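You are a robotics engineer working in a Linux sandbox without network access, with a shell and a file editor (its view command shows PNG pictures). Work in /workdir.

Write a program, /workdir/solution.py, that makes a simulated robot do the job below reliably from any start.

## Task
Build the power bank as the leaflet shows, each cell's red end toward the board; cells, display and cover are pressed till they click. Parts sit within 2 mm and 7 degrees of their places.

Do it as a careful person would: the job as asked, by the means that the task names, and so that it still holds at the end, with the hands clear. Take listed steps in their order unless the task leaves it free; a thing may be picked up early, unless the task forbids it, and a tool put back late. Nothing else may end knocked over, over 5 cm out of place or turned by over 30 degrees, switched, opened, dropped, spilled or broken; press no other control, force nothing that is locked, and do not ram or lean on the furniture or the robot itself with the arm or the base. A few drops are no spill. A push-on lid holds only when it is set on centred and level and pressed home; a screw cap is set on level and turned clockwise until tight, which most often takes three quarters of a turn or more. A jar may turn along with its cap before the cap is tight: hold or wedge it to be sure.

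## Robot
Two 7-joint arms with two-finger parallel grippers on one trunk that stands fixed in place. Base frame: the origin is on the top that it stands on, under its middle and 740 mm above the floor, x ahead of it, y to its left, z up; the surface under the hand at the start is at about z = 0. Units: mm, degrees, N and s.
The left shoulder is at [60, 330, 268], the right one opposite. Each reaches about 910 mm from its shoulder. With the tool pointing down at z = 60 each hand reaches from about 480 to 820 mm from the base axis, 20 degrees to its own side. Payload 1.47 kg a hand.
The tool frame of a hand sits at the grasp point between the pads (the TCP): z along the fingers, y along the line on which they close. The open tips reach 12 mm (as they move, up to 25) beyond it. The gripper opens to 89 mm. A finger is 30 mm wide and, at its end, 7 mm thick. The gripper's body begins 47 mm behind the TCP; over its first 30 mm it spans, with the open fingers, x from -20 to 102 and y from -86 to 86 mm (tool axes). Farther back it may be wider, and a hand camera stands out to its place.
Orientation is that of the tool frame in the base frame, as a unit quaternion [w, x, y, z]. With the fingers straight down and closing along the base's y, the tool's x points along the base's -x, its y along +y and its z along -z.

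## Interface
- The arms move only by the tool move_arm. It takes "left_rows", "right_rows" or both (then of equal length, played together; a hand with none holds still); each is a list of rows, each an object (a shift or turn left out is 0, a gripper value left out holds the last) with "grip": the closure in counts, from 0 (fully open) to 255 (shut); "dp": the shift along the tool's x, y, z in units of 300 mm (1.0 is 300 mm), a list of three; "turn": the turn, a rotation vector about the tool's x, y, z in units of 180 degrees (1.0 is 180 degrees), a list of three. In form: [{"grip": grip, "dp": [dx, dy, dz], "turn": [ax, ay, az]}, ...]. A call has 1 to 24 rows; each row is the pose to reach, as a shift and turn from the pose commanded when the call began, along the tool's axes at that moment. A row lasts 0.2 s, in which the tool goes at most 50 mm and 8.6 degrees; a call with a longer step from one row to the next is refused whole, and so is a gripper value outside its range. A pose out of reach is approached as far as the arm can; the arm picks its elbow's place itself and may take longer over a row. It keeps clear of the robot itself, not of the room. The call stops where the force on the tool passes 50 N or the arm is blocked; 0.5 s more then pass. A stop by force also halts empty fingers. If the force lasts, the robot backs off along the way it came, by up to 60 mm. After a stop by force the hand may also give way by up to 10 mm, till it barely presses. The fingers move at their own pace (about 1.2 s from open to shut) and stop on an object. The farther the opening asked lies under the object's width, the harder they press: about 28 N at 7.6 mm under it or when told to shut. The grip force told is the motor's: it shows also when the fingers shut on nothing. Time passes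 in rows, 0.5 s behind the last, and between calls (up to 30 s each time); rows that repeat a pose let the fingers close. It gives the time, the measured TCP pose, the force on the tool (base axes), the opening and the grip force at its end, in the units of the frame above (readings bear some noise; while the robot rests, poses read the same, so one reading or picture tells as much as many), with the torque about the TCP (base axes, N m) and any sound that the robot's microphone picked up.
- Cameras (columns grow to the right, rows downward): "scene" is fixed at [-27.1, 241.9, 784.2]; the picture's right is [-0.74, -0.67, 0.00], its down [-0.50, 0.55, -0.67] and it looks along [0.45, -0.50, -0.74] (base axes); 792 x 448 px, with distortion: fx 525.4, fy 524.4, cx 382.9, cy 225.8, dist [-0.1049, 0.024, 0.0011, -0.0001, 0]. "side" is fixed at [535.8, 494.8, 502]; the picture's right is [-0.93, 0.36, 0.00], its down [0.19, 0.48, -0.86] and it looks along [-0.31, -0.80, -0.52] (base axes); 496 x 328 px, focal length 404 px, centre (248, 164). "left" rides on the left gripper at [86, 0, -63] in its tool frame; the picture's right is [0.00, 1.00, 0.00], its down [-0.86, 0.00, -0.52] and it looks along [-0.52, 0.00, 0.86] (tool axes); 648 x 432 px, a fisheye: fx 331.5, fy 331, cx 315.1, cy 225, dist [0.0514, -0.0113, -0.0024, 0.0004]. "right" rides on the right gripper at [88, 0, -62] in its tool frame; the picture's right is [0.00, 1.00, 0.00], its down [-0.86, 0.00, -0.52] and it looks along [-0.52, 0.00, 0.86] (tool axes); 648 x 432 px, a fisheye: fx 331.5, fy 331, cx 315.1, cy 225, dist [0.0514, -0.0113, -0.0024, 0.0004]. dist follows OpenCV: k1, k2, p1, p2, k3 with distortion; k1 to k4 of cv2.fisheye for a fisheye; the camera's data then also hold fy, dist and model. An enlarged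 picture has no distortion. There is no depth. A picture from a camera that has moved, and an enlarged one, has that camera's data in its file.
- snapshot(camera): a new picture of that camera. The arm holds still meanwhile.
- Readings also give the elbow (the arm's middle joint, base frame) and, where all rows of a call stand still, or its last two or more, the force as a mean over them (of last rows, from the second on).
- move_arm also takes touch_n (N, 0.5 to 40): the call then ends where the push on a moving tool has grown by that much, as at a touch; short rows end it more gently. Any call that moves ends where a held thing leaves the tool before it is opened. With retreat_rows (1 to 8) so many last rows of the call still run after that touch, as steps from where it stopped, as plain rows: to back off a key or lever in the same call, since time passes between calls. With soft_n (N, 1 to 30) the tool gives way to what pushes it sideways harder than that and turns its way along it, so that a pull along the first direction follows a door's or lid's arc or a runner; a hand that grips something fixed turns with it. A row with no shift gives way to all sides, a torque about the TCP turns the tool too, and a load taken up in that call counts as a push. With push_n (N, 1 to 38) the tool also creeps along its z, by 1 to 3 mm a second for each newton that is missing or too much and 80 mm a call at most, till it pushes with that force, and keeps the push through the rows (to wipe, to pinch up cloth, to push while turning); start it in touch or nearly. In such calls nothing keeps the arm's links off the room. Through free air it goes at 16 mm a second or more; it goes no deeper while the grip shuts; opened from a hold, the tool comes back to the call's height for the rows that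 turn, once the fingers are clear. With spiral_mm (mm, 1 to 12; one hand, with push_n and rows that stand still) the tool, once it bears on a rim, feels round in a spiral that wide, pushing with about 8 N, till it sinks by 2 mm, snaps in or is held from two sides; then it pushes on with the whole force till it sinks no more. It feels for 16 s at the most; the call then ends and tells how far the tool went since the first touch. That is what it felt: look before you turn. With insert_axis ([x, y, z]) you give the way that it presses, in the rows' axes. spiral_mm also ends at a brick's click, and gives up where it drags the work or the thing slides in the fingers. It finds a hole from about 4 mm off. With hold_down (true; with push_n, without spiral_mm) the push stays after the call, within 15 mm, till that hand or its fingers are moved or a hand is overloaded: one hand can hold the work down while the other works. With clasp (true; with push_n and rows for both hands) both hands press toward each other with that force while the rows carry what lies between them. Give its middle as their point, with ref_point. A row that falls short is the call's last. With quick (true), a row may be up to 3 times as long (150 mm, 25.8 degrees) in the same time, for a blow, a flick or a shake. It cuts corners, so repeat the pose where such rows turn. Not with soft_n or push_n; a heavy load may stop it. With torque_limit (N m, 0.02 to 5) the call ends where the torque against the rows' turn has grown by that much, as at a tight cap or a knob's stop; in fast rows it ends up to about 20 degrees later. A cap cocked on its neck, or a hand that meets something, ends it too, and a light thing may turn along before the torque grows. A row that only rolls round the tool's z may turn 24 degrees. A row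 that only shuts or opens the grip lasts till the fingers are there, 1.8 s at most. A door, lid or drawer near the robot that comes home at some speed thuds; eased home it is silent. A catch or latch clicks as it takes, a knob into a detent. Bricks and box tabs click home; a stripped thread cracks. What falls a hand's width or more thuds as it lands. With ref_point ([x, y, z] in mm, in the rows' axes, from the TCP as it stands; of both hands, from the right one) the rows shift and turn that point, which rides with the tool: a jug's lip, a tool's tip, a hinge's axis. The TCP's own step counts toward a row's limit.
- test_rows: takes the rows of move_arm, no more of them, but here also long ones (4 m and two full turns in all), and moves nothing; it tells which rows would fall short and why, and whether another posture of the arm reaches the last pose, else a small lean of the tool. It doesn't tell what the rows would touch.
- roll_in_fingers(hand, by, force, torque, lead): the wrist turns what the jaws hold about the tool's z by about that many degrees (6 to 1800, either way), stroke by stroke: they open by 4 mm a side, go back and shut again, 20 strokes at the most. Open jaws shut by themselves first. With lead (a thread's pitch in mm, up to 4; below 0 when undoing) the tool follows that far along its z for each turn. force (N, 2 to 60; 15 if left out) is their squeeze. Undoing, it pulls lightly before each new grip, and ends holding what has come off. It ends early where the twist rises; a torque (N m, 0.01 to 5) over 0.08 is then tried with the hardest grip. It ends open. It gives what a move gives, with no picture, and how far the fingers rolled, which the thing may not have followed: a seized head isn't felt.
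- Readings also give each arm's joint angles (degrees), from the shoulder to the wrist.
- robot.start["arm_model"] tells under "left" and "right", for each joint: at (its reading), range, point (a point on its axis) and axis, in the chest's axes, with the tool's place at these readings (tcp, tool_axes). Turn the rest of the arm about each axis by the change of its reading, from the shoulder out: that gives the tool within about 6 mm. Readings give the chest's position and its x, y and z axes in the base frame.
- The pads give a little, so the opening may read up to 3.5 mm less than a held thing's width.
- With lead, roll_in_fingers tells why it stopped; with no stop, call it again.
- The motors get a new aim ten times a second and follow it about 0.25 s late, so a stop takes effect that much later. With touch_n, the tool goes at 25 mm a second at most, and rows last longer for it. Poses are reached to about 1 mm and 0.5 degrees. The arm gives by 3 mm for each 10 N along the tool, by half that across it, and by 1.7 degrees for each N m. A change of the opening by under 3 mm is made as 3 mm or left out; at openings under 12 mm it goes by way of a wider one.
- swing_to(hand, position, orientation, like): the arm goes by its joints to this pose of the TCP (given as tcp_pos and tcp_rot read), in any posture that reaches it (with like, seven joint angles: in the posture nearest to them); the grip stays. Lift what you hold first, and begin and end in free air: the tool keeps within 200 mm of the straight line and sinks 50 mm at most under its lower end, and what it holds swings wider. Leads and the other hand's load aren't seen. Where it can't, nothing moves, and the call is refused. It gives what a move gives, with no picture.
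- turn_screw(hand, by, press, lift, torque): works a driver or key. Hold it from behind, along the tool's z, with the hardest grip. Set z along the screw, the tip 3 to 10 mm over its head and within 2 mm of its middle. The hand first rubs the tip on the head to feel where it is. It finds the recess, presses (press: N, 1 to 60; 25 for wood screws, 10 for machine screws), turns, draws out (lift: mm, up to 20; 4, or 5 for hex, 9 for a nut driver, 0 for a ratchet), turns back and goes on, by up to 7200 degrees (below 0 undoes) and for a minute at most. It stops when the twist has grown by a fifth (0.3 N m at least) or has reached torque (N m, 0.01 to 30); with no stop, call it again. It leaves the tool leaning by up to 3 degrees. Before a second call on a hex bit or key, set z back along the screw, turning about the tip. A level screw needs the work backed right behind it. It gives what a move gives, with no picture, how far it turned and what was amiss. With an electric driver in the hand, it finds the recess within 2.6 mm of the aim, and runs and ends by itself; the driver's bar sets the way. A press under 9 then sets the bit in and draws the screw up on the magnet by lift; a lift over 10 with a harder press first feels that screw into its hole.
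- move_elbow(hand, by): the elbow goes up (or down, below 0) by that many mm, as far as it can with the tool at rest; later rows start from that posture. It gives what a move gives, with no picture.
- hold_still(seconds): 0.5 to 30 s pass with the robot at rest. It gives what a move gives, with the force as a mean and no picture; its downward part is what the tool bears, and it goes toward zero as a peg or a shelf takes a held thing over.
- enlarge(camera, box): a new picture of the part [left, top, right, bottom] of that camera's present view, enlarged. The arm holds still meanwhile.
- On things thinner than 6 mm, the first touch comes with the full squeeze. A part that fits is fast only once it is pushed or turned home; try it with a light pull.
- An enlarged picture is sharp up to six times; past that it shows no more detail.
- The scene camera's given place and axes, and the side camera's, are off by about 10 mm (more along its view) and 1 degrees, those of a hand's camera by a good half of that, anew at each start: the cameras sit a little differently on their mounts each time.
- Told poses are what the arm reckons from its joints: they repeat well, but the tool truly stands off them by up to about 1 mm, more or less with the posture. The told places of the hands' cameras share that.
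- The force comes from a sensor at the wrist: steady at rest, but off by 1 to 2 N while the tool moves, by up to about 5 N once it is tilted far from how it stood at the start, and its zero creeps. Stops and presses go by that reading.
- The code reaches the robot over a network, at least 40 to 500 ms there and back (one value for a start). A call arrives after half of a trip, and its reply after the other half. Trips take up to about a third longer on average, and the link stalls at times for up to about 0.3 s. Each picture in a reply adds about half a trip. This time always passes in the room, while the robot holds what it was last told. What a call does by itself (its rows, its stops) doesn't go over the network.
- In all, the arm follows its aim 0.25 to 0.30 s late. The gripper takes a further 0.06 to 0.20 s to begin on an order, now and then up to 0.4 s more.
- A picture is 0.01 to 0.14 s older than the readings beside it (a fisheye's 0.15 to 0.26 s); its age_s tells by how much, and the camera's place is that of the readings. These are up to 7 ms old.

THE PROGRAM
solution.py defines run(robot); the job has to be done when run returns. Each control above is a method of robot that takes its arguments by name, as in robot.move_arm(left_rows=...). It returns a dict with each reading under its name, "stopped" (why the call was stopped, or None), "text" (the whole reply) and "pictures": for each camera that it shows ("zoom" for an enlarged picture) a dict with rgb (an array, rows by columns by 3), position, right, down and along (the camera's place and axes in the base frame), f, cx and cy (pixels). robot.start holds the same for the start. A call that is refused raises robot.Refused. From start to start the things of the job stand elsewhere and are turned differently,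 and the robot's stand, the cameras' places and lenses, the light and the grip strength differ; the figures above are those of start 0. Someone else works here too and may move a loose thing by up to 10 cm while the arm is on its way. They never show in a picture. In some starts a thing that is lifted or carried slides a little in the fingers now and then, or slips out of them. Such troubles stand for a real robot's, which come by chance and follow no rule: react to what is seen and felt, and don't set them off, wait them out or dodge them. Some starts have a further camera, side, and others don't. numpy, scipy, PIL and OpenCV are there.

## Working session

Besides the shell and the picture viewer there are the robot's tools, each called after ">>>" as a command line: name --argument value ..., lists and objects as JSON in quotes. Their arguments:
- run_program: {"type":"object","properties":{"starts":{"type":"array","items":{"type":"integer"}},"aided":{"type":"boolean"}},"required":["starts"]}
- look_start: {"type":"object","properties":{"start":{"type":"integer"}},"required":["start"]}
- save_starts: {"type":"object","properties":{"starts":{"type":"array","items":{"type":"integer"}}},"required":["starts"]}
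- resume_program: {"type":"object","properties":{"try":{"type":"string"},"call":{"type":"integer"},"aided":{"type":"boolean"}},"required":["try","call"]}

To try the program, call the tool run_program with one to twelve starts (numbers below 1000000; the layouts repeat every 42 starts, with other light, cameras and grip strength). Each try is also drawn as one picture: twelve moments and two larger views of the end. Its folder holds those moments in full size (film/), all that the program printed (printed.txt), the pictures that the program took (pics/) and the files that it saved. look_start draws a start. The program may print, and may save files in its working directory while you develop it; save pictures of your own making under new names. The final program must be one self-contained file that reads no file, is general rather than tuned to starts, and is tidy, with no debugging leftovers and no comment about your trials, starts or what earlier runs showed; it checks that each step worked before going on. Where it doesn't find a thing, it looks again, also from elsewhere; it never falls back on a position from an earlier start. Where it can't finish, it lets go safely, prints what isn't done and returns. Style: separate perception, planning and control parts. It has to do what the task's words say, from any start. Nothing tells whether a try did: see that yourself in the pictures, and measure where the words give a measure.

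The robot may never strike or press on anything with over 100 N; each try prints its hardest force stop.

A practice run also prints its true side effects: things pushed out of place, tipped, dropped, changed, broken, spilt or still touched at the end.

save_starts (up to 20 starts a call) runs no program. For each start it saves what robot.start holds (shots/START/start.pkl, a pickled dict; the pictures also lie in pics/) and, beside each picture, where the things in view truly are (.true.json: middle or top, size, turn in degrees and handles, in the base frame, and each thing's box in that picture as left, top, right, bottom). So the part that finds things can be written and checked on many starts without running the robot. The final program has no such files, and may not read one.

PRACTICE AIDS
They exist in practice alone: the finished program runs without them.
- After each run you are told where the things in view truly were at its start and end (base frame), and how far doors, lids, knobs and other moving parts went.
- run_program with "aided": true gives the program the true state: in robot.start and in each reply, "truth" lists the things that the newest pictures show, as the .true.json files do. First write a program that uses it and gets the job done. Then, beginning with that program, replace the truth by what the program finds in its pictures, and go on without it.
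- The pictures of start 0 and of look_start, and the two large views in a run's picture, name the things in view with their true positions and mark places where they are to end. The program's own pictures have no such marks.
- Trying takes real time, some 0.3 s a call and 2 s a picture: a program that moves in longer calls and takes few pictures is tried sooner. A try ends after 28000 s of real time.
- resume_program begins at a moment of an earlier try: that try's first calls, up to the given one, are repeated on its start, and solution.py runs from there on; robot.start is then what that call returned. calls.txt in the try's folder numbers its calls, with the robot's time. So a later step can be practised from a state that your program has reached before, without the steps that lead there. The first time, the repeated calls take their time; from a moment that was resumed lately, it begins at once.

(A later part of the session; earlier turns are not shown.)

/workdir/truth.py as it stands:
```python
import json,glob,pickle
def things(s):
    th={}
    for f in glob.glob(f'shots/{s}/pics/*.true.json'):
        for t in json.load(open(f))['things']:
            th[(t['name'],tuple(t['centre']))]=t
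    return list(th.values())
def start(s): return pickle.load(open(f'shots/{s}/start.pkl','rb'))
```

```bash
cd /workdir && cat src/j_task.py dev.py
```

```text
# ======================================================================== task

class Scout:
    """Finds the things with the hand camera and keeps track of where they lie."""
    SHAPES = (CASE, COVER, CELL, BOARD, DISPLAY)
    SMALL = (BOARD, DISPLAY)
    VANTAGES = ((45, 340, 300, 0), (25, 340, 320, 45), (0, 340, 300, 0), (50, 380, 320, 35),
                (0, 340, 320, 40), (70, 330, 280, 0), (-15, 280, 280, 0))

    def __init__(self, pilot):
        self.pilot, self.hand, self.planner = pilot, pilot.hand, pilot.planner
        self.ground, self.leaflet_score = Ground(), 0.0
        self.loose = []      # the things on the bench, the case among them
        self.built = []      # the parts in the case: each shape with its place there
        self.reviews = []    # the tool poses from which troubles were looked into

    # ---- what is known

    def known(self, shape):
        return [thing for thing in self.loose if thing.shape is shape]

    @property
    def case(self):
        if not self.known(CASE):
            raise Trouble('the case is out of sight')
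        return self.known(CASE)[0]

    def things(self, without=None):
        """All that lies on the bench; without the case, also without what is in it."""
        loose = [thing for thing in self.loose if thing is not without]
        return (*loose, *(Thing(shape, case.pose @ place) for case in loose if case.shape is CASE
                          for shape, place in self.built))

    def lacking(self, shape):
        """How many things of a shape are still to be found."""
        needed = [CASE, *(part for part, _ in STEPS[len(self.built):])].count(shape)
        return max(0, needed - len(self.known(shape)) - (self.pilot.load.shape is shape))

    def doubles(self, shape, place, but=None):
        """Whether another thing of this shape is already known to lie there."""
        return any(thing.shape is shape and distance(thing.pose, place) < 12 for thing in self.things(but))

    def looks(self, shape):
        """A shape as it looks by now."""
        return Case(self.built) if shape is CASE else shape

    # ---- looking from where the hand is

    def close_up(self, shape, place, margin, subject=None):
        """An enlarged picture of a thing that knows what else may hide it."""
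        view = self.hand.zoom(apply(place, shape.outline()), margin)
        if view is not None:
            others = list(self.things(subject))
            if self.pilot.held not in (None, subject):
                others.append(self.pilot.carried)
            view.blockers += [(thing.pose, *box) for thing in others for box in thing.shape.solids()]
        return view

    def refit(self, thing):
        """Measure a thing anew. Gives None if too little of it is in view; forgets it if it is gone."""
        view, looks = self.close_up(thing.shape, thing.pose, 14, thing), self.looks(thing.shape)
        if view is None or len(visible_edges(view, looks, thing.pose)[0]) < 50:
            return None
        fit = fit_lying(view, looks, thing.pose, 3, 3)
        if not fit.good() or self.doubles(thing.shape, fit.pose, thing):
            self.loose.remove(thing)
            return False
        thing.pose = fit.pose
        return True

    def confirm(self, thing, unseen_too=False):
        """Measure a thing anew and make sure that it is still about where it was."""
        there = self.refit(thing)
        if not (unseen_too if there is None else there):
            raise Trouble(f'the {thing.shape.name} is not seen where it was', thing)

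    def refit_held(self):
        """Measure how the held part sits in the fingers; tells whether that could be made out."""
        self.hand.settle()
        self.pilot.check_hold()
        held, guess = self.pilot.held, self.pilot.carried.pose
        fit = fit_held(self.close_up(held.shape, guess, 10, held), held.shape, guess, int(abs(held.place[1, 1]) > 0.7))
        if fit.good(0.5):
            held.place = inverse(self.hand.pose) @ fit.pose
        return fit.good(0.5)

    def vacant(self, points, shape, anywhere):
        """Which points may belong to a thing not yet found; 'anywhere' lets it lie on other things."""
        room = self.planner.room
        things = [thing for thing in self.things() if thing.shape is shape or not anywhere]
        gaps = [thing.gap(np.c_[points[:, :2], np.full(len(points), thing.middle[2])]) for thing in things]
        if room.leaflet:
            gaps.append(room.leaflet.gap(points) + 8)
        bench = box_distance(points, np.eye(4), (*BENCH[0], -99), (*BENCH[1], 99))
        return np.min([10 - bench, room.base_gap(points) + 5, *gaps], axis=0) > 2

    def scan(self, tint_map, shapes, anywhere):
        """Seek the lacking things in a view by their colours, and check each find in a close-up."""
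        for shape in filter(self.lacking, shapes):
            def allowed(points):
                return self.vacant(points, shape, anywhere)

            for guess, _ in tint_map.propose(shape, allowed, self.lacking(shape) + 2):
                if self.lacking(shape) and allowed(guess[None, :3, 3])[0]:
                    close = self.close_up(shape, guess, 18)
                    fit = fit_lying(close, self.looks(shape), guess, 8, 12 * 30 / max(30, shape.high[0]))
                    if (fit.good() and not self.doubles(shape, fit.pose)
                            and (shape is not CELL or red_end_first(close, fit.pose))):
                        self.loose.append(Thing(shape, fit.pose))

    def sweep(self, shapes, anywhere=False, spots=()):
        """Seek the lacking things from where the hand is; the small ones also round some spots and each other."""
        view = self.hand.snapshot()
        tint_map = TintMap(view)
        self.ground.add(tint_map)
        self.scan(tint_map, shapes, anywhere)
        if self.leaflet_score < 0.5:
            for place, score in tint_map.propose(LEAFLET, lambda points: points[:, 0] > 400, 1):
                if score > max(self.leaflet_score, 0.28):
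                    self.planner.room.leaflet, self.leaflet_score = Thing(LEAFLET, place), score
        small = [shape for shape in shapes if shape in self.SMALL]
        for spot in [*spots, *(thing.middle for thing in self.loose if thing.shape in self.SMALL)]:
            if any(map(self.lacking, small)) and view.inside(view.project(spot), 30):
                self.scan(TintMap(self.hand.zoom([spot], 105)), small, anywhere)

    # ---- looking from elsewhere

    def find(self, shapes, leaflet_score=0.0):
        """Go from vantage to vantage until all things of these shapes are found; gives the new finds."""
        before = list(self.loose)
        tiles = [(x, y, 5) for x in range(90, 600, 160) for y in range(-400, 180, 160)]
        for thorough, spot in itertools.product((False, True), self.VANTAGES):
            if not any(map(self.lacking, shapes)) and (thorough or self.leaflet_score >= leaflet_score):
                break
            if self.pilot.go_to_any([vantage(self.planner, *spot)], self.things()):
                self.sweep(shapes, thorough, tiles * thorough)
        missing = [shape.name for shape in shapes if self.lacking(shape)]
        if missing:
            raise Trouble('not found: ' + ', '.join(missing), weight=5)
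        return [thing for thing in self.loose if thing not in before]

    def review(self, point):
        """Look at what lies round a point, from a side not yet tried, and seek there what is lacking."""
        if not self.pilot.held:
            self.pilot.open_to(OPEN, self.things())
        point = np.r_[point[:2], 10]
        tools = [tool for tool in looks_at(self.planner, self.hand.mount, self.pilot.load, point, 190)
                 if not any(near(tool, old, 25) for old in self.reviews)]
        if self.pilot.go_to_any(sorted(tools[:9], key=lambda tool: angle_between(tool, self.hand.pose)),
                                self.things()):
            self.reviews.append(self.hand.pose)
            if any(map(self.lacking, self.SHAPES)):
                self.sweep(self.SHAPES, True, [point])
            if False in [self.refit(thing) for thing in list(self.loose) if thing.gap(point) < 50]:
                self.sweep(self.SHAPES, True, [point])

    def calibrate(self):
        """Learn how the camera sits on the hand, from views of the case from many sides."""
        case, sightings = self.case, []
        for tool in most_varied(looks_at(self.planner, self.hand.mount, self.pilot.load, case.middle, 195), 8):
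            if self.pilot.go_to_any([tool], self.things()):
                view = self.close_up(CASE, case.pose, 20, case)
                fit = locate(view, CASE, case.pose, 16, 4, (9, 9, 9, 3, 3, 9))
                if fit.good(0.8):
                    case.pose = fit.pose
                    sightings.append((view, fit.pose))
        if len(sightings) >= 5:
            case.pose, residual = calibrate(self.hand.camera, sightings)
            if residual < 2.5:
                self.ground, self.leaflet_score, self.loose = Ground(), 0.0, [case]
                return
        self.hand.camera.error[:] = 0
        self.loose.clear()
        raise Trouble('the views of the case disagree', weight=3)


class Builder:
    """Takes the leaflet's steps. Each pass does what the known state asks for, so troubles only cost a pass."""
    PLAIN_GRIP = 22.0    # a part that has no grip this plain is first laid somewhere else
    PATIENCE = 14        # troubles that one step may meet
    LEANS = (0, 10, 20, 30)

    def __init__(self, robot):
        self.hand, self.spare = Hand(robot, 'right'), Hand(robot, 'left')
        arm, self.spare_arm = Arm(robot.start, 'right'), Arm(robot.start, 'left')
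        self.planner = Planner(arm, Room(arm.shoulder, self.spare_arm.shoulder))
        self.pilot = Pilot(self.hand, self.planner)
        self.scout = Scout(self.pilot)
        self.calibrated, self.checked_case = False, None
        self.failed_grips, self.clicks, self.silent_presses = [], 0, 0

    def build(self):
        """Tells whether all steps were done."""
        park(self.spare, self.spare_arm)
        scout, troubles, last = self.scout, 0, None
        while len(scout.built) < len(STEPS) and troubles <= self.PATIENCE:
            try:
                if last is not None:
                    self.recover(last)
                    last = None
                if self.advance(*self.step):
                    troubles, self.failed_grips, scout.reviews = 0, [], []
            except Trouble as trouble:
                troubles, last = troubles + trouble.weight, trouble
                print(f'{self.step[0].name}: {trouble}')
        return len(scout.built) == len(STEPS)

    @property
    def step(self):
        """The next part's shape and its seat in the case; the display's seat follows the board."""
        shape, seat = STEPS[len(self.scout.built)]
        if shape is DISPLAY:
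            board = self.scout.built[0][1]
            seat = flat_pose(*board[:2, 3], Case.BOARD_SEAT[2, 3], yaw_of(board)) @ Board.DISPLAY_SEAT
        return shape, seat

    def advance(self, shape, seat):
        """Do the next thing toward a step; tells whether the step is done."""
        scout = self.scout
        if not self.calibrated:
            scout.find([CASE])
            scout.calibrate()
            self.calibrated = True
            scout.find(scout.SHAPES, 0.45)
        for thing in scout.find([CASE] if self.pilot.held else scout.SHAPES):
            scout.review(thing.middle)
        if self.pilot.held:
            if self.pilot.held.shape is shape:
                self.place(shape, seat)
            else:
                self.put_aside()
            return False
        for part in scout.known(shape):
            if self.rests_on(part, seat) and self.silent_presses < 3:
                self.press_home(part, seat)
                return True
        if shape is COVER and not scout.reviews:
            scout.review(scout.case.middle)
        self.make_case_workable()
        self.fetch(shape, seat)
        return False

    def recover(self, trouble):
        """Come clear of whatever the hand is near, and look into the trouble."""
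        point = trouble.thing.middle if trouble.thing else self.hand.pose[:3, 3]
        low = self.hand.pose[2, 3] < 120
        if self.hand.pose[2, 3] < 65:
            self.pilot.back_off(CARRY if self.pilot.held else 35)
        if self.calibrated and (trouble.thing or low):
            self.scout.review(point)

    def finish(self):
        """Lay down what is still held and take the hand away."""
        try:
            if self.pilot.held:
                self.put_aside()
            self.pilot.go_to_any([raised(self.planner.hub, 100), self.planner.hub], self.scout.things())
        except Trouble as trouble:
            print(trouble)

    # ---- taking

    def plan(self, thing, releases, limit, hovering=False):
        tool = self.hand.pose
        grips = [grip for grip in all_grips(thing, tool, limit) if (not hovering or near(grip.hover, tool, 25))
                 and not any(near(grip.tool, failed, 5) for failed in self.failed_grips)]
        return plan_transfer(self.planner, self.pilot.here, thing, grips, self.scout.things(thing), releases, hovering)

    def take(self, thing, releases, limit=np.inf):
        """Take a thing by a grip that suits one of releases(load); tells whether there was such a grip."""
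        pilot, scout = self.pilot, self.scout
        for _ in range(3):
            plan = self.plan(thing, releases, limit)
            if plan is None:
                return False
            pilot.begin(plan.begin, scout.things())
            pilot.open_to(plan.grip.opening, scout.things())
            pilot.make(Move(plan.grip.hover, pilot.load, scout.things(), free=True))
            scout.confirm(thing)
            for other in list(scout.loose):
                if other is not thing and other.gap(apply(plan.grip.tool, (0, 0, 20))) < plan.grip.opening / 2 + 25:
                    scout.confirm(other, unseen_too=True)
            plan = self.plan(thing, releases, limit, hovering=True)
            if plan:
                break
        else:
            raise Trouble(f'no grip of the {thing.shape.name} bears a closer look', thing)
        self.failed_grips.append(plan.grip.tool)
        pilot.close_on(thing, plan.grip)
        self.failed_grips.pop()
        scout.loose.remove(thing)
        pilot.back_off(CARRY)
        return True

    def fetch(self, shape, seat):
        """Take a part for its seat, first of all one that lies on the case; an awkward one is laid in the open."""
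        case = self.scout.case
        parts = sorted(self.scout.known(shape), key=lambda part: distance(part.pose, case.pose @ seat))
        parts = [part for part in parts if lies_on(part, case)] or parts
        self.clicks, self.silent_presses = self.hand.clicks, 0
        for limit in (self.PLAIN_GRIP, np.inf):
            for part in parts:
                if self.take(part, lambda load: self.seat_releases(load, seat, part), limit):
                    return
            for part in parts:
                if self.shift(part, self.spare_places(part)):
                    return
        self.failed_grips.clear()
        raise Trouble(f'there is no way to take the {shape.name}', parts[0] if parts else None, 3)

    # ---- laying things elsewhere

    def spare_places(self, thing):
        return free_places(self.planner, thing, self.scout.things(thing), self.scout.ground)

    def shift(self, thing, places):
        """Lay a thing at one of the places; tells whether there was a way to take it."""
        if not self.take(thing, lambda load: [place @ inverse(load.place) for place in places]):
            return False
        self.lay_down(places)
        return True

    def put_aside(self):
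        self.lay_down(self.spare_places(self.pilot.carried))

    def lay_down(self, places):
        pilot, scout = self.pilot, self.scout
        scout.refit_held()
        if not pilot.go_to_any([raised(place @ inverse(pilot.held.place), 30) for place in places[:24]],
                               scout.things()):
            raise Trouble(f'there is no place for the {pilot.held.shape.name}')
        pilot.feel_to(raised(self.hand.pose, -34), 4.0)
        scout.loose.append(pilot.let_go())
        scout.confirm(scout.loose[-1])

    def make_case_workable(self):
        """Lay the case elsewhere if the hand has no room to work at it."""
        case = self.scout.case
        if self.checked_case is None or distance(self.checked_case, case.pose) > 10:
            if not any(workable(self.planner, case.pose, lean) for lean in (0, self.LEANS[-1])):
                places = (place for place in self.spare_places(case)[:60] if workable(self.planner, place, 0))
                self.shift(case, list(itertools.islice(places, 6)))
            self.checked_case = self.scout.case.pose

    # ---- building in

    def seat_releases(self, load, seat, part=None):
        return seat_releases(self.planner, load, self.scout.case.pose @ seat, self.scout.things(part))

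    def place(self, shape, seat):
        """Bring the held part over its seat, line it up by sight, lower it and let go."""
        pilot, scout = self.pilot, self.scout
        if not any(self.lower(shape, seat) for _ in range(3)):
            self.begin_anew(f'the {shape.name} does not go down into its seat')
        part = pilot.let_go()
        part.pose = scout.case.pose @ raised(seat, shape.proud)
        scout.loose.append(part)
        scout.confirm(part)
        if shape is not COVER:
            scout.confirm(scout.case)
        if not self.rests_on(part, seat):
            raise Trouble(f'the {shape.name} lies askew', part)

    def lower(self, shape, seat):
        """One attempt to lower the held part onto its seat; tells whether it got there."""
        pilot, scout = self.pilot, self.scout
        # The cover would hide the case, so it stops beside it for the look.
        asides = np.outer((72, -72) if shape is COVER else (0,), scout.case.pose[:3, 1])
        stops = [raised(shifted(tool, aside), CARRY) for tool in self.seat_releases(pilot.held, seat)
                 for aside in asides]
        if not pilot.go_to_any(stops, scout.things()):
            self.begin_anew(f'there is no way to the seat of the {shape.name}')
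        self.look_at_held()
        scout.confirm(scout.case)
        pilot.make(Move(raised(self.release(seat), 8), pilot.held, scout.things(), free=shape is COVER))
        self.look_at_held()
        if shape is not COVER:
            scout.confirm(scout.case)
        release = self.release(seat)
        pilot.slide(raised(release, 4), 3.0)
        return pilot.feel_to(raised(release, -0.3), 4.0, 1.5) < shape.play[2]

    def begin_anew(self, reason):
        """Lay the held part aside, so that it can be taken in a better way."""
        self.put_aside()
        raise Trouble(reason, self.scout.case)

    def look_at_held(self):
        if not self.scout.refit_held():
            self.begin_anew(f'the {self.pilot.held.shape.name} does not sit in the fingers as it should')

    def release(self, seat):
        releases = self.seat_releases(self.pilot.held, seat)
        if not releases:
            self.begin_anew('the fingers have no room at the seat')
        return min(releases, key=lambda tool: angle_between(tool, self.hand.pose))

    def rests_on(self, part, seat):
        off = difference(self.scout.case.pose @ seat, part.pose)
        off[2] -= np.clip(off[2], 0, part.shape.proud)
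        return np.all(np.abs(off) <= part.shape.play)

    def press_home(self, part, seat):
        """Press a resting part with the shut finger tips until it clicks, and count it as built in."""
        scout, shape = self.scout, part.shape
        found_home = self.silent_presses and difference(scout.case.pose @ seat, part.pose)[2] < shape.proud / 3
        if shape.presses and not found_home:
            self.press(Thing(shape, scout.case.pose @ raised(seat, shape.proud)))
            if self.hand.clicks == self.clicks:
                self.silent_presses += 1
                raise Trouble(f'the {shape.name} did not click', part)
        self.clicks, self.silent_presses = self.hand.clicks, 0
        scout.loose.remove(part)
        scout.built.append((shape, inverse(scout.case.pose) @ part.pose if shape is BOARD else seat))

    def press(self, part):
        """Press straight down on a part, harder each time, until there is a click."""
        pilot, hand, shape = self.pilot, self.hand, part.shape
        hand.set_width(0)
        if not any(pilot.go_to_any([raised(tool, 12) for tool in press_poses(part, hand.pose, lean)],
                                   self.scout.things()) for lean in self.LEANS):
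            raise Trouble(f'there is no way to press the {shape.name}', part, 3)
        touching = raised(hand.pose, -12)
        for force in shape.presses:
            pilot.slide(raised(touching, 3), 5.0)
            pilot.feel_to(raised(touching, -3 - shape.proud - 0.35 * force), force, 1.5)
            if hand.clicks > self.clicks:
                break
        pilot.slide(raised(touching, 12), 8.0)


def run(robot):
    builder = Builder(robot)
    try:
        done = builder.build()
    finally:
        builder.finish()
    left = [shape.name for shape, _ in STEPS[len(builder.scout.built):]]
    print('The power bank is built.' if done else 'Not built in: ' + ', '.join(left))


# ---- development logging
import pickle, time, traceback, sys
np.set_printoptions(precision=1, suppress=True, linewidth=200)
LOG, FITS, CALLS = open('log.txt', 'w'), [], [0, -1]
def log(*a): print(*a, file=LOG, flush=True)
def ps(p): return '(%.1f %.1f %.1f | %.1f %.1f %.1f)' % (*p[:3, 3], *Rotation.from_matrix(p[:3, :3]).as_euler('xyz', degrees=True))
_print = print
def print(*a, **k):
    _print(*a, **k)
    if not k: _print('!!', *a, file=LOG, flush=True)
class Spy:
    def __init__(s, r): s.r, s.start, s.Refused = r, r.start, r.Refused
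    def __getattr__(s, n):
        def f(**k):
            CALLS[0] += 1; CALLS[1] += n in ('snapshot', 'enlarge')
            r = getattr(s.r, n)(**k)
            if n in ('move_arm', 'swing_to', 'hold_still'):
                rows = k.get('right_rows') or []
                log('  #%d %s' % (CALLS[0], n), len(rows), {a: b for a, b in k.items() if a.endswith('_n')}, 'grip %s' % rows[0]['grip'] if rows and 'grip' in rows[0] else '',
                    np.array(r['right_tcp_pos']), 'w', r['right_width'], 'F', np.array(r['right_wrist_force']), r.get('heard') or '', (r['stopped'] or '')[:75].replace('(right hand): the force on the tool changed by as much as was asked','TOUCH')[:60], np.round(r['right_joint angles']).astype(int) if len(rows) > 8 or n == 'swing_to' else '', k.get('like', '') and np.round(k['like']))
            return r
        return f
SCOUT, _si = [], Scout.__init__
def _init(s, p): _si(s, p); SCOUT.append(s)
Scout.__init__ = _init
_hv = Hand._view
def _view(self, picture):
    v = _hv(self, picture); v.call, v.tool, v.width = CALLS[1], self.pose, self.width
    v.meta = {k: x for k, x in picture.items() if k != 'rgb'}
    if v.model: log('  snapshot p%d' % v.call, ps(self.pose))
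    return v
Hand._view = _view
_locate = locate
def locate(view, shape, guess, span, turn, spread=None, axis=2):
    f = _locate(view, shape, guess, span, turn, spread, axis); who = sys._getframe(1).f_code.co_name; who = sys._getframe(3).f_code.co_name if who == 'plainest' else who
    if view is not None:
        FITS.append(dict(content=[(s.name, p) for s, p in SCOUT[0].built], call=view.call, meta=view.meta, tool=view.tool, width=view.width, error=view.camera.error.copy(), blockers=view.blockers, shape=shape.name,
                         guess=guess, span=span, turn=turn, spread=spread, axis=axis, pose=f.pose, q=f.quality, n=f.count, who=who))
    log('  fit p%s %s %s span %d q %.2f n %d' % (getattr(view, 'call', None), who, shape.name, span, f.quality, f.count), ps(f.pose), 'd', difference(guess, f.pose))
    return f
_cal = calibrate
def calibrate(camera, sightings):
    r = _cal(camera, sightings); log('calibrated', len(sightings), np.round(camera.error, 2).tolist(), ps(r[0]), 'residual %.2f' % r[1]); return r
def traced(cls, name, show=lambda s, a, r: ''):
    f = getattr(cls, name)
    def g(s, *a, **k):
        t = time.process_time(); log('>', name, *[x.name if isinstance(x, Shape) else x.shape.name + ps(x.pose) for x in a if isinstance(x, (Shape, Thing))])
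        r = f(s, *a, **k); log('<', name, '%.1fs' % (time.process_time() - t), show(s, a, r)); return r
    setattr(cls, name, g)
traced(Builder, 'plan', lambda s, a, r: r and 'cost %.0f open %.1f swing %s %s' % (r.grip.cost, r.grip.opening, r.begin.swing, ps(r.grip.tool)))
for n in ('fetch', 'place', 'press_home', 'lay_down', 'shift'): traced(Builder, n)
traced(Scout, 'review')
traced(Scout, 'sweep', lambda s, a, r: 'leaflet %.2f %s' % (s.leaflet_score, s.planner.room.leaflet and ps(s.planner.room.leaflet.pose)))
_ro = Builder.rests_on
def rests_on(s, part, seat):
    r = _ro(s, part, seat); d = difference(s.scout.case.pose @ seat, part.pose)
    if np.linalg.norm(d[:3]) < 20: log('rests_on', part.shape.name, d, r)
    return r
Builder.rests_on = rests_on
_run = run
def run(robot):
    try: _run(Spy(robot))
    except Exception: print(traceback.format_exc()[-1500:])
    finally: pickle.dump(FITS, open('fits.pkl', 'wb')); _print('calls', CALLS[0], 'pictures', CALLS[1] + 1, 'cpu %.0f' % time.process_time())
```

```bash
cd /workdir && cat tmp/w5.py && cat tmp/plantest.py && cat build.sh && cat tmp/fits.py | head -60
```

```text
import sys; sys.path.insert(0,'tmp')
from plantest import *
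class G:
    def evenness(s,p): return 1
def here_of(P): return Beginning(P.hub_postures[0],P.hub)
def can(P,thing,others,case,seat):
    here=here_of(P); rel=lambda load: seat_releases(P,load,case.pose@seat,others); t=time.time()
    for limit in (22,):
        p=plan_transfer(P,here,thing,all_grips(thing,P.hub,limit),others,rel,False)
        if p: return 'ok%.0f'%p.grip.cost
    places=free_places(P,thing,others,G())
    p=plan_transfer(P,here,thing,all_grips(thing,P.hub,np.inf),others,lambda load:[pl@inverse(load.place) for pl in places],False)
    if p: return 'shift%.0f%s'%(p.grip.cost,'e'*(p.grip.hold.turn==90))
    return 'NONE(%.0f,%.0f,%.0f)'%(*thing.pose[:2,3],yaw_of(thing.pose))
if __name__=='__main__':
  for s in map(int,sys.argv[1:]):
    d,P,T=setup(s); case=T['case'][0]; t=time.time(); out=['work %s'%[l for l in (0,10,20,30) if workable(P,case.pose,l)][:1]]
    al=[x for n in T if n!='leaflet' for x in T[n]]
    for n,k in (('board',0),('display',1),('cell',2),('cover',6)):
        for th in T.get(n,[]):
            oth=[x for x in al if x is not th and (n!='cover' or x is case)]
            out.append(n[:4]+':'+can(P,th,oth,case,STEPS[k][1]))
    print(s,' '.join(out),'%.0fs'%(time.time()-t),flush=True)
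import sys,time; sys.path.insert(0,'.'); sys.path.insert(0,'tmp')
from full import *
from truth import things as tth, start
np.set_printoptions(precision=1,suppress=True,linewidth=200)
def tp(t):
    c=np.array(t['centre']); 
    if 'cell' not in t['name']: c[2]=t['foot_top_z'][0]
    else: c[2]=max(c[2],9.2)
    return pose(c,rot('z',t['yaw']))
SH={'purple cell':CELL,'power bank case':CASE,'power bank cover':COVER,'charger board':BOARD,'charge display':DISPLAY,'power bank leaflet':LEAFLET}
def setup(s):
    d=start(s); arm=Arm(d,'right'); room=Room(arm.shoulder,Arm(d,'left').shoulder); T={}
    for t in tth(s):
        if t['name'] in SH:
            p=tp(t)
            if t['name'] in('power bank case','power bank cover'): p[2,3]=t['centre'][2]-6.8
            T.setdefault(SH[t['name']].name,[]).append(Thing(SH[t['name']],p))
    room.leaflet=T['leaflet'][0]
    return d,Planner(arm,room),T
def worst(P,q,load,things=()):
    m=P.margins(np.atleast_2d(q),load,things); nh=len(load.spheres()); nw=int((P.owners>0).sum()); no=nh+int((P.owners>=4).sum())
    i,j=np.unravel_index(m.argmin(),m.shape)
    n='hand%s'%load.spheres()[j] if j<nh else 'wall link%d'%P.owners[P.owners>0][j-nh] if j<nh+nw else 'own%d'%(j-nh-nw) if j<nh+nw+no else 'joint%d'%(j-nh-nw-no+1)
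    return '%.1f@%d %s'%(m.min(),i,n)
cat src/[a-i]_*.py > tmp/core.py; cat src/[a-z]_*.py > tmp/full.py
if [ "$1" = final ]; then cp tmp/full.py solution.py; else cat tmp/full.py ${1:-dev.py} > solution.py; fi
python3 -m py_compile solution.py
import sys; sys.path.insert(0,'.'); sys.path.insert(0,'tmp')
from full import *
import pickle,glob,os
from mont import mont
np.set_printoptions(precision=2,suppress=True,linewidth=200)
SHP={s.name:s for s in (CASE,BOARD,DISPLAY,CELL,COVER)}
def rundir(r): return glob.glob('runs/%s*'%r)[0] if not os.path.isdir(r) else r
def pics(r): return [f for f in sorted(glob.glob(rundir(r)+'/pics/*.png'),key=lambda f:int(os.path.basename(f).split('_')[0])) if not os.path.basename(f).startswith('000')]
def load(r):
    F=pickle.load(open(rundir(r)+'/fits.pkl','rb')); P=pics(r)
    for f in F: f['file']=P[f['call']] if f['call']<len(P) else None; f['run']=r
    return F
def shape_of(f): return Case([(SHP[n],p) for n,p in f.get('content',())]) if f['shape']=='case' else SHP[f['shape']]
def view(f):
    cam=Camera(); cam.error=f['error']; v=View(dict(f['meta'],rgb=cv2.imread(f['file'])[...,::-1]),cam); v.blockers=list(f['blockers']); return v
def draw(v,sh,pl,size=480,gamma=0.7,crop=1.2):
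    im=(255*(v.rgb[...,::-1]/255.)**gamma).astype(np.uint8).copy()
    u=np.clip(v.project(apply(pl,sh.outline())),0,v.size); c=(u.min(0)+u.max(0))/2; h=max((u.max(0)-u.min(0)).max()/2*crop,20)
    if not crop: c=v.size/2; h=v.size.max()/2
    k=size/(2*h); M=np.array([[k,0,size/2-k*c[0]],[0,k,size/2-k*c[1]]]); im=cv2.warpAffine(im,M,(size,size),flags=cv2.INTER_CUBIC)
    e,px,n=visible_edges(v,sh,pl); m=match_edges(v,sh,pl,1.6*sh.tolerance); tol=sh.tolerance*max(3.6,v.pixels_per_mm(pl[:3,3])); ok={tuple(p) for p in m.points[np.abs(m.gaps(pl))<tol]} if len(m.points) else set()
    for p,q in zip(px,e.points): cv2.circle(im,tuple(np.round((p*k+M[:,2])*16).astype(int).tolist()),14,(0,255,0) if tuple(q) in ok else (0,255,255),-1,cv2.LINE_AA,4)
    return im
def label(im,t): cv2.putText(im,t,(4,16),0,0.5,(255,255,255),3); cv2.putText(im,t,(4,16),0,0.5,(0,0,0),1); return im
if __name__=='__main__':
    ims=[]; crop=1.2
    for a in sys.argv[1:]:
        if a=='full': crop=0; continue
        if '_' in a: F=load(a); continue
        fs=[f for f in F if f['call']==int(a)]
        if not fs: ims.append(label(cv2.resize(cv2.imread(pics(F[0]['run'])[int(a)]),(480,320)),'p'+a)); continue
        f=max(fs,key=lambda f:f['q']); ims.append(label(draw(view(f),shape_of(f),f['pose'],crop=crop),'%s p%s %s q%.2f n%d'%(f['run'],a,f['shape'],f['q'],f['n'])))
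    mont(ims,'tmp/a.png',3,1)
```

```bash
cd /workdir && (OMP_NUM_THREADS=1 timeout 560 python3 tmp/w5.py $(seq 0 15) > tmp/w5a.txt 2>&1 & OMP_NUM_THREADS=1 timeout 560 python3 tmp/w5.py $(seq 16 31) > tmp/w5b.txt 2>&1; wait); cat tmp/w5a.txt tmp/w5b.txt
```

```text
0 work [20] boar:ok12 disp:ok6 cell:ok8 cell:ok15 cell:shift20 cell:ok0 cove:ok0 14s
1 work [0] boar:ok2 disp:ok0 cell:shift31 cell:ok0 cell:ok0 cell:ok0 cove:ok0 10s
2 work [0] boar:ok0 disp:ok0 cell:ok0 cell:ok3 cell:ok12 cell:ok12 cove:ok0 6s
3 work [0] boar:ok0 disp:ok0 cell:ok0 cell:ok0 cell:ok0 cell:ok0 cove:ok12 6s
4 work [0] boar:ok0 disp:ok0 cell:ok0 cell:ok0 cell:ok6 cell:ok5 cove:ok0 6s
5 work [0] boar:ok0 disp:ok0 cell:ok0 cell:shift107 cell:ok14 cell:ok0 cove:ok0 10s
6 work [10] boar:ok6 disp:ok6 cell:ok12 cell:ok12 cell:ok0 cell:ok0 cove:ok0 11s
7 work [0] boar:ok0 disp:ok0 cell:ok6 cell:ok18 cell:ok0 cell:ok0 cove:ok0 6s
8 work [10] boar:ok6 disp:ok6 cell:ok0 cell:shift20e cell:ok20 cell:ok0 cove:ok0 11s
9 work [0] boar:ok0 disp:ok0 cell:ok0 cell:ok3 cell:shift36e cell:ok14 cove:ok0 24s
10 work [0] boar:ok0 disp:ok0 cell:ok19 cell:ok6 cell:ok0 cell:ok0 cove:ok6 9s
11 work [0] boar:ok0 disp:ok0 cell:ok0 cell:ok0 cell:ok0 cell:ok12 cove:ok0 7s
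12 work [0] boar:ok0 disp:ok0 cell:shift30 cell:ok3 cell:ok0 cell:ok12 cove:ok0 9s
13 work [0] boar:ok0 disp:ok0 cell:shift22e cell:ok0 cell:ok0 cell:shift23 cove:ok0 8s
14 work [10] boar:ok6 disp:ok6 cell:ok0 cell:ok0 cell:shift18 cell:ok0 cove:ok0 8s
15 work [0] boar:ok0 disp:ok0 cell:ok12 cell:ok0 cell:ok0 cell:ok12 cove:ok0 7s
16 work [30] boar:shift0 disp:shift0 cell:ok18 cell:shift27 cell:ok6 cell:ok11 cove:ok0 15s
17 work [0] boar:ok0 disp:ok0 cell:ok0 cell:ok12 cell:ok15 cell:shift60 cove:ok0 7s
18 work [0] boar:ok0 disp:ok0 cell:ok0 cell:shift27 cell:ok0 cell:ok0 cove:ok0 6s
19 work [0] boar:ok0 disp:ok0 cell:ok0 cell:ok6 cell:ok18 cell:ok9 cove:ok0 6s
20 work [0] boar:ok0 disp:ok0 cell:ok3 cell:ok12 cell:ok0 cell:ok0 cove:ok0 6s
21 work [20] boar:ok0 disp:ok0 cell:ok8 cell:ok3 cell:ok0 cell:ok6 cove:ok0 5s
22 work [0] boar:ok0 disp:ok0 cell:ok0 cell:shift30e cell:ok6 cell:ok12 cove:ok0 10s
23 work [0] boar:ok0 disp:ok0 cell:ok0 cell:ok6 cell:ok0 cell:ok0 cove:ok0 5s
24 work [0] boar:ok0 disp:ok0 cell:ok0 cell:ok18 cell:ok6 cell:ok3 cove:ok0 5s
25 work [0] boar:ok0 disp:ok0 cell:ok9 cell:ok12 cell:ok6 cell:ok12 cove:ok0 7s
26 work [0] boar:ok0 disp:ok0 cell:ok0 cell:shift76e cell:ok18 cell:ok0 cove:ok0 8s
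27 work [0] boar:ok0 disp:ok0 cell:ok0 cell:ok14 cell:ok0 cell:ok0 cove:ok0 6s
28 work [0] boar:ok0 disp:ok0 cell:ok11 cell:ok0 cell:ok8 cell:ok12 cove:ok0 7s
29 work [0] boar:ok14 disp:ok0 cell:ok0 cell:ok6 cell:ok15 cell:ok0 cove:ok0 11s
30 work [0] boar:ok0 disp:ok0 cell:ok0 cell:ok0 cell:ok0 cell:shift27 cove:ok0 6s
31 work [0] boar:ok0 disp:ok0 cell:ok0 cell:ok18 cell:ok6 cell:ok6 cove:shift52 7s
```

>>> run_program --starts '[0,2,3,10,11,12,15,18]'

```text
start 0: the program ran to its end; ended at 589 s after 849 calls; force stops 0; side effects: none; picture: runs/030_start0/film.png
truly, at the start (base frame, mm): power bank case middle [273.0, -187.0, 10.0], turned 33.0 degrees; charger board middle [332.0, 69.0, 14.0], turned -74.0 degrees; purple cell middle [475.0, -428.0, 9.0], turned -163.0 degrees; purple cell middle [198.0, -352.0, 9.0], turned 13.0 degrees; purple cell middle [362.0, -451.0, 9.0], turned -157.0 degrees; purple cell middle [506.0, -304.0, 9.0], turned -94.0 degrees; charge display middle [404.0, 89.0, 14.0], turned -74.0 degrees; power bank cover middle [407.0, -145.0, 10.0], turned -95.0 degrees; cell mat middle [399.0, -323.0, 4.0], turned -90.0 degrees; black work mat middle [358.0, -141.0, 2.0], turned -95.0 degrees; small parts mat middle [365.0, 78.0, 5.0], turned -74.0 degrees; power bank leaflet middle [631.0, -164.0, 133.0], turned -89.0 degrees; scrap tray middle [399.0, 213.0, 11.0], turned -90.0 degrees
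truly, at the end (base frame, mm): power bank case middle [273.0, -187.0, 10.0], turned 35.0 degrees; charger board middle [214.0, -227.0, 12.0], turned 34.0 degrees; purple cell middle [475.0, -428.0, 9.0], turned -163.0 degrees; purple cell middle [198.0, -352.0, 9.0], turned 13.0 degrees; purple cell middle [362.0, -451.0, 9.0], turned -157.0 degrees; purple cell middle [506.0, -304.0, 9.0], turned -94.0 degrees; charge display middle [330.0, -81.0, 7.0], turned 162.0 degrees; power bank cover middle [407.0, -145.0, 10.0], turned -95.0 degrees; black work mat middle [358.0, -141.0, 2.0], turned -95.0 degrees; small parts mat middle [365.0, 78.0, 5.0], turned -74.0 degrees; power bank leaflet middle [631.0, -164.0, 133.0], turned -89.0 degrees; scrap tray middle [399.0, 213.0, 11.0], turned -90.0 degrees; cell mat middle [399.0, -323.0, 4.0], turned -90.0 degrees; phone cover middle [369.0, 398.0, 29.0], turned -90.0 degrees; blue battery middle [429.0, 590.0, 14.0], turned -90.0 degrees; green parts mat middle [389.0, 590.0, 5.0], turned -90.0 degrees
display: the display slipped out of the fingers
display: not found: display
display: there is no way to take the display
display: there is no way to take the display
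display: there is no way to take the display
Not built in: display, cell, cell, cell, cell, cover
calls 849 pictures 649 cpu 134

start 2: the program ran to its end; ended at 409 s after 286 calls; force stops 0; side effects: none; picture: runs/030_start2/film.png
truly, at the start (base frame, mm): power bank case middle [321.0, -113.0, 9.0], turned 161.0 degrees; charger board middle [291.0, 56.0, 14.0], turned -107.0 degrees; purple cell middle [411.0, -276.0, 9.0], turned 163.0 degrees; purple cell middle [386.0, -414.0, 11.0], turned -98.0 degrees; purple cell middle [215.0, -235.0, 9.0], turned -117.0 degrees; purple cell middle [220.0, -339.0, 9.0], turned 163.0 degrees; charge display middle [361.0, 34.0, 14.0], turned -107.0 degrees; power bank cover middle [473.0, -152.0, 10.0], turned -88.0 degrees; cell mat middle [421.0, -345.0, 4.0], turned -87.0 degrees; power bank leaflet middle [653.0, -140.0, 133.0], turned -90.0 degrees; black work mat middle [423.0, -154.0, 2.0], turned -88.0 degrees; small parts mat middle [323.0, 46.0, 5.0], turned -107.0 degrees; scrap tray middle [399.0, 213.0, 11.0], turned -90.0 degrees
truly, at the end (base frame, mm): power bank case middle [324.0, -111.0, 9.0], turned 160.0 degrees; charger board middle [391.0, -135.0, 15.0], turned 160.0 degrees; purple cell middle [340.0, -129.0, 14.0], turned 161.0 degrees; purple cell middle [273.0, -105.0, 12.0], turned 161.0 degrees; purple cell middle [348.0, -108.0, 15.0], turned 161.0 degrees; purple cell middle [281.0, -84.0, 12.0], turned 160.0 degrees; charge display middle [387.0, -134.0, 21.0], turned 160.0 degrees; power bank cover middle [324.0, -111.0, 19.0], turned 160.0 degrees; small parts mat middle [323.0, 46.0, 5.0], turned -107.0 degrees; black work mat middle [423.0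, -153.0, 2.0], turned -88.0 degrees; scrap tray middle [399.0, 213.0, 11.0], turned -90.0 degrees; power bank leaflet middle [653.0, -140.0, 133.0], turned -90.0 degrees; cell mat middle [421.0, -345.0, 4.0], turned -87.0 degrees; phone cover middle [369.0, 398.0, 29.0], turned -90.0 degrees; blue battery middle [429.0, 590.0, 14.0], turned -90.0 degrees; green parts mat middle [389.0, 590.0, 5.0], turned -90.0 degrees
The power bank is built.
calls 286 pictures 77 cpu 32

start 3: the program ran to its end; ended at 384 s after 280 calls; force stops 0; side effects: none; picture: runs/030_start3/film.png
truly, at the start (base frame, mm): power bank case middle [362.0, -138.0, 10.0], turned -90.0 degrees; charger board middle [345.0, 90.0, 14.0], turned -121.0 degrees; purple cell middle [489.0, -234.0, 12.0], turned -96.0 degrees; purple cell middle [443.0, -112.0, 12.0], turned 118.0 degrees; purple cell middle [296.0, -420.0, 9.0], turned 179.0 degrees; purple cell middle [454.0, -369.0, 12.0], turned 113.0 degrees; charge display middle [409.0, 52.0, 14.0], turned -121.0 degrees; power bank cover middle [208.0, -214.0, 7.0], turned 33.0 degrees; cell mat middle [399.0, -323.0, 4.0], turned -90.0 degrees; black work mat middle [404.0, -138.0, 2.0], turned -90.0 degrees; small parts mat middle [375.0, 72.0, 5.0], turned -121.0 degrees; power bank leaflet middle [615.0, -127.0, 133.0], turned -90.0 degrees; scrap tray middle [399.0, 213.0, 11.0], turned -90.0 degrees
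truly, at the end (base frame, mm): power bank case middle [364.0, -136.0, 9.0], turned -90.0 degrees; charger board middle [364.0, -64.0, 14.0], turned -90.0 degrees; purple cell middle [375.0, -115.0, 14.0], turned -91.0 degrees; purple cell middle [353.0, -115.0, 14.0], turned -90.0 degrees; purple cell middle [374.0, -186.0, 14.0], turned -89.0 degrees; purple cell middle [352.0, -186.0, 14.0], turned -90.0 degrees; charge display middle [364.0, -69.0, 19.0], turned -90.0 degrees; power bank cover middle [364.0, -136.0, 20.0], turned -90.0 degrees; black work mat middle [404.0, -138.0, 2.0], turned -90.0 degrees; small parts mat middle [375.0, 72.0, 5.0], turned -121.0 degrees; power bank leaflet middle [615.0, -127.0, 133.0], turned -90.0 degrees; scrap tray middle [399.0, 213.0, 11.0], turned -90.0 degrees; cell mat middle [399.0, -323.0, 4.0], turned -90.0 degrees; phone cover middle [369.0, 398.0, 29.0], turned -90.0 degrees; blue battery middle [429.0, 590.0, 14.0], turned -90.0 degrees; green parts mat middle [389.0, 590.0, 5.0], turned -90.0 degrees
The power bank is built.
calls 280 pictures 70 cpu 32

start 10: the program ran to its end; ended at 372 s after 277 calls; force stops 0; side effects: none; picture: runs/030_start10/film.png
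truly, at the start (base frame, mm): power bank case middle [259.0, -81.0, 8.0], turned 165.0 degrees; charger board middle [265.0, 35.0, 14.0], turned -81.0 degrees; purple cell middle [270.0, -429.0, 9.0], turned -43.0 degrees; purple cell middle [242.0, -213.0, 9.0], turned 140.0 degrees; purple cell middle [394.0, -63.0, 12.0], turned 79.0 degrees; purple cell middle [364.0, -422.0, 9.0], turned 150.0 degrees; charge display middle [338.0, 46.0, 14.0], turned -81.0 degrees; power bank cover middle [285.0, -293.0, 9.0], turned 173.0 degrees; cell mat middle [395.0, -313.0, 4.0], turned -92.0 degrees; power bank leaflet middle [627.0, -157.0, 133.0], turned -86.0 degrees; black work mat middle [402.0, -136.0, 2.0], turned -90.0 degrees; small parts mat middle [299.0, 40.0, 5.0], turned -81.0 degrees; scrap tray middle [399.0, 213.0, 11.0], turned -90.0 degrees
truly, at the end (base frame, mm): power bank case middle [263.0, -81.0, 8.0], turned 165.0 degrees; charger board middle [332.0, -99.0, 14.0], turned 165.0 degrees; purple cell middle [218.0, -57.0, 12.0], turned 165.0 degrees; purple cell middle [281.0, -97.0, 13.0], turned 165.0 degrees; purple cell middle [286.0, -75.0, 13.0], turned 166.0 degrees; purple cell middle [212.0, -78.0, 12.0], turned 165.0 degrees; charge display middle [328.0, -98.0, 19.0], turned 165.0 degrees; power bank cover middle [263.0, -81.0, 19.0], turned 165.0 degrees; small parts mat middle [299.0, 40.0, 5.0], turned -81.0 degrees; black work mat middle [402.0, -136.0, 2.0], turned -90.0 degrees; power bank leaflet middle [627.0, -157.0, 133.0], turned -86.0 degrees; scrap tray middle [399.0, 213.0, 11.0], turned -90.0 degrees; cell mat middle [395.0, -313.0, 4.0], turned -92.0 degrees; phone cover middle [369.0, 398.0, 29.0], turned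 -90.0 degrees; blue battery middle [429.0, 590.0, 14.0], turned -90.0 degrees; green parts mat middle [389.0, 590.0, 5.0], turned -90.0 degrees
The power bank is built.
calls 277 pictures 77 cpu 32

start 11: the program ran to its end; ended at 445 s after 286 calls; force stops 0; side effects: none; picture: runs/030_start11/film.png
truly, at the start (base frame, mm): power bank case middle [350.0, -191.0, 10.0], turned 92.0 degrees; charger board middle [334.0, 93.0, 14.0], turned -88.0 degrees; purple cell middle [251.0, -169.0, 9.0], turned 104.0 degrees; purple cell middle [195.0, -64.0, 9.0], turned -134.0 degrees; purple cell middle [307.0, -420.0, 9.0], turned 55.0 degrees; purple cell middle [186.0, -176.0, 9.0], turned -155.0 degrees; charge display middle [408.0, 96.0, 14.0], turned -88.0 degrees; power bank cover middle [457.0, -135.0, 10.0], turned 71.0 degrees; power bank leaflet middle [647.0, -58.0, 133.0], turned -91.0 degrees; black work mat middle [415.0, -139.0, 2.0], turned -96.0 degrees; small parts mat middle [368.0, 94.0, 5.0], turned -88.0 degrees; cell mat middle [399.0, -323.0, 4.0], turned -90.0 degrees; scrap tray middle [399.0, 213.0, 11.0], turned -90.0 degrees
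truly, at the end (base frame, mm): power bank case middle [353.0, -189.0, 9.0], turned 92.0 degrees; charger board middle [355.0, -261.0, 14.0], turned 92.0 degrees; purple cell middle [365.0, -210.0, 14.0], turned 92.0 degrees; purple cell middle [362.0, -139.0, 14.0], turned 92.0 degrees; purple cell middle [340.0, -139.0, 14.0], turned 92.0 degrees; purple cell middle [342.0, -210.0, 14.0], turned 91.0 degrees; charge display middle [355.0, -256.0, 19.0], turned 92.0 degrees; power bank cover middle [353.0, -189.0, 20.0], turned 92.0 degrees; black work mat middle [415.0, -139.0, 2.0], turned -96.0 degrees; small parts mat middle [368.0, 94.0, 5.0], turned -88.0 degrees; power bank leaflet middle [647.0, -58.0, 133.0], turned -91.0 degrees; scrap tray middle [399.0, 213.0, 11.0], turned -90.0 degrees; cell mat middle [399.0, -323.0, 4.0], turned -90.0 degrees; phone cover middle [369.0, 398.0, 29.0], turned -90.0 degrees; green parts mat middle [389.0, 590.0, 5.0], turned -90.0 degrees; orange phone leaflet middle [633.0, 398.0, 133.0], turned -90.0 degrees
The power bank is built.
calls 286 pictures 72 cpu 29

start 12: the program ran to its end; ended at 500 s after 294 calls; force stops 0; side effects: none; picture: runs/030_start12/film.png
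truly, at the start (base frame, mm): power bank case middle [380.0, -136.0, 10.0], turned -92.0 degrees; charger board middle [258.0, 72.0, 14.0], turned -107.0 degrees; purple cell middle [335.0, -452.0, 9.0], turned -161.0 degrees; purple cell middle [249.0, -189.0, 9.0], turned -166.0 degrees; purple cell middle [478.0, -419.0, 9.0], turned -141.0 degrees; purple cell middle [253.0, -322.0, 9.0], turned 60.0 degrees; charge display middle [329.0, 51.0, 14.0], turned -107.0 degrees; power bank cover middle [493.0, -146.0, 10.0], turned 101.0 degrees; black work mat middle [422.0, -138.0, 2.0], turned -92.0 degrees; small parts mat middle [290.0, 63.0, 5.0], turned -107.0 degrees; cell mat middle [399.0, -323.0, 4.0], turned -90.0 degrees; power bank leaflet middle [656.0, -128.0, 133.0], turned -90.0 degrees; scrap tray middle [399.0, 213.0, 11.0], turned -90.0 degrees
truly, at the end (base frame, mm): power bank case middle [383.0, -134.0, 9.0], turned -92.0 degrees; charger board middle [386.0, -62.0, 14.0], turned -92.0 degrees; purple cell middle [393.0, -184.0, 14.0], turned -92.0 degrees; purple cell middle [373.0, -113.0, 14.0], turned -92.0 degrees; purple cell middle [371.0, -183.0, 14.0], turned -92.0 degrees; purple cell middle [395.0, -113.0, 14.0], turned -93.0 degrees; charge display middle [386.0, -67.0, 19.0], turned -92.0 degrees; power bank cover middle [383.0, -134.0, 20.0], turned -92.0 degrees; small parts mat middle [290.0, 63.0, 5.0], turned -107.0 degrees; black work mat middle [423.0, -137.0, 2.0], turned -92.0 degrees; scrap tray middle [399.0, 213.0, 11.0], turned -90.0 degrees; power bank leaflet middle [656.0, -128.0, 133.0], turned -90.0 degrees; cell mat middle [399.0, -323.0, 4.0], turned -90.0 degrees; phone cover middle [369.0, 398.0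, 29.0], turned -90.0 degrees; blue battery middle [429.0, 590.0, 14.0], turned -90.0 degrees; green parts mat middle [389.0, 590.0, 5.0], turned -90.0 degrees
cell: stopped in row 6 (right hand): the arm was blocked; the commanded pose is now the measured one
The power bank is built.
calls 294 pictures 79 cpu 35

start 15: the program ran to its end; ended at 479 s after 347 calls; force stops 0; side effects: none; picture: runs/030_start15/film.png
truly, at the start (base frame, mm): power bank case middle [362.0, -138.0, 10.0], turned -90.0 degrees; charger board middle [399.0, 60.0, 14.0], turned -100.0 degrees; purple cell middle [214.0, -235.0, 9.0], turned -178.0 degrees; purple cell middle [486.0, -281.0, 12.0], turned -173.0 degrees; purple cell middle [475.0, -74.0, 12.0], turned -119.0 degrees; purple cell middle [393.0, -440.0, 9.0], turned -123.0 degrees; charge display middle [471.0, 47.0, 14.0], turned -100.0 degrees; power bank cover middle [289.0, -108.0, 8.0], turned -97.0 degrees; small parts mat middle [432.0, 54.0, 5.0], turned -100.0 degrees; cell mat middle [399.0, -323.0, 4.0], turned -90.0 degrees; scrap tray middle [399.0, 213.0, 11.0], turned -90.0 degrees; black work mat middle [404.0, -138.0, 2.0], turned -90.0 degrees; power bank leaflet middle [652.0, -169.0, 133.0], turned -90.0 degrees; phone cover middle [369.0, 398.0, 29.0], turned -90.0 degrees
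truly, at the end (base frame, mm): power bank case middle [363.0, -138.0, 9.0], turned -90.0 degrees; charger board middle [364.0, -66.0, 14.0], turned -90.0 degrees; purple cell middle [374.0, -117.0, 14.0], turned -90.0 degrees; purple cell middle [352.0, -188.0, 14.0], turned -91.0 degrees; purple cell middle [352.0, -117.0, 14.0], turned -91.0 degrees; purple cell middle [374.0, -188.0, 14.0], turned -89.0 degrees; charge display middle [364.0, -71.0, 19.0], turned -90.0 degrees; power bank cover middle [363.0, -138.0, 20.0], turned -90.0 degrees; black work mat middle [404.0, -138.0, 2.0], turned -90.0 degrees; small parts mat middle [432.0, 54.0, 5.0], turned -100.0 degrees; scrap tray middle [399.0, 213.0, 11.0], turned -90.0 degrees; cell mat middle [399.0, -323.0, 4.0], turned -90.0 degrees; power bank leaflet middle [652.0, -169.0, 133.0], turned -90.0 degrees; phone cover middle [369.0, 398.0, 29.0], turned -90.0 degrees; blue battery middle [429.0, 590.0, 14.0], turned -90.0 degrees; green parts mat middle [389.0, 590.0, 5.0], turned -90.0 degrees
board: the views of the case disagree
cell: the cell slipped out of the fingers
The power bank is built.
calls 347 pictures 100 cpu 46

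start 18: the program ran to its end; ended at 445 s after 283 calls; force stops 0; side effects: none; picture: runs/030_start18/film.png
truly, at the start (base frame, mm): power bank case middle [362.0, -138.0, 10.0], turned -90.0 degrees; charger board middle [372.0, 58.0, 14.0], turned -104.0 degrees; purple cell middle [249.0, -82.0, 9.0], turned -15.0 degrees; purple cell middle [311.0, -447.0, 9.0], turned 172.0 degrees; purple cell middle [420.0, -336.0, 12.0], turned 5.0 degrees; purple cell middle [510.0, -76.0, 9.0], turned 95.0 degrees; charge display middle [444.0, 40.0, 14.0], turned -104.0 degrees; power bank cover middle [434.0, -186.0, 10.0], turned -91.0 degrees; small parts mat middle [405.0, 50.0, 5.0], turned -104.0 degrees; scrap tray middle [399.0, 213.0, 11.0], turned -90.0 degrees; cell mat middle [363.0, -335.0, 4.0], turned -93.0 degrees; black work mat middle [404.0, -138.0, 2.0], turned -90.0 degrees; power bank leaflet middle [648.0, -172.0, 133.0], turned -88.0 degrees; phone cover middle [369.0, 398.0, 29.0], turned -90.0 degrees
truly, at the end (base frame, mm): power bank case middle [364.0, -137.0, 9.0], turned -90.0 degrees; charger board middle [364.0, -66.0, 14.0], turned -90.0 degrees; purple cell middle [353.0, -116.0, 14.0], turned -90.0 degrees; purple cell middle [375.0, -187.0, 14.0], turned -90.0 degrees; purple cell middle [353.0, -187.0, 14.0], turned -90.0 degrees; purple cell middle [375.0, -116.0, 14.0], turned -91.0 degrees; charge display middle [364.0, -70.0, 19.0], turned -91.0 degrees; power bank cover middle [364.0, -137.0, 20.0], turned -90.0 degrees; black work mat middle [404.0, -138.0, 2.0], turned -90.0 degrees; small parts mat middle [405.0, 50.0, 5.0], turned -104.0 degrees; scrap tray middle [399.0, 213.0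, 11.0], turned -90.0 degrees; cell mat middle [363.0, -335.0, 4.0], turned -93.0 degrees; power bank leaflet middle [648.0, -172.0, 133.0], turned -88.0 degrees; phone cover middle [369.0, 398.0, 29.0], turned -90.0 degrees; blue battery middle [429.0, 590.0, 14.0], turned -90.0 degrees; green parts mat middle [389.0, 590.0, 5.0], turned -90.0 degrees
The power bank is built.
calls 283 pictures 75 cpu 30
```

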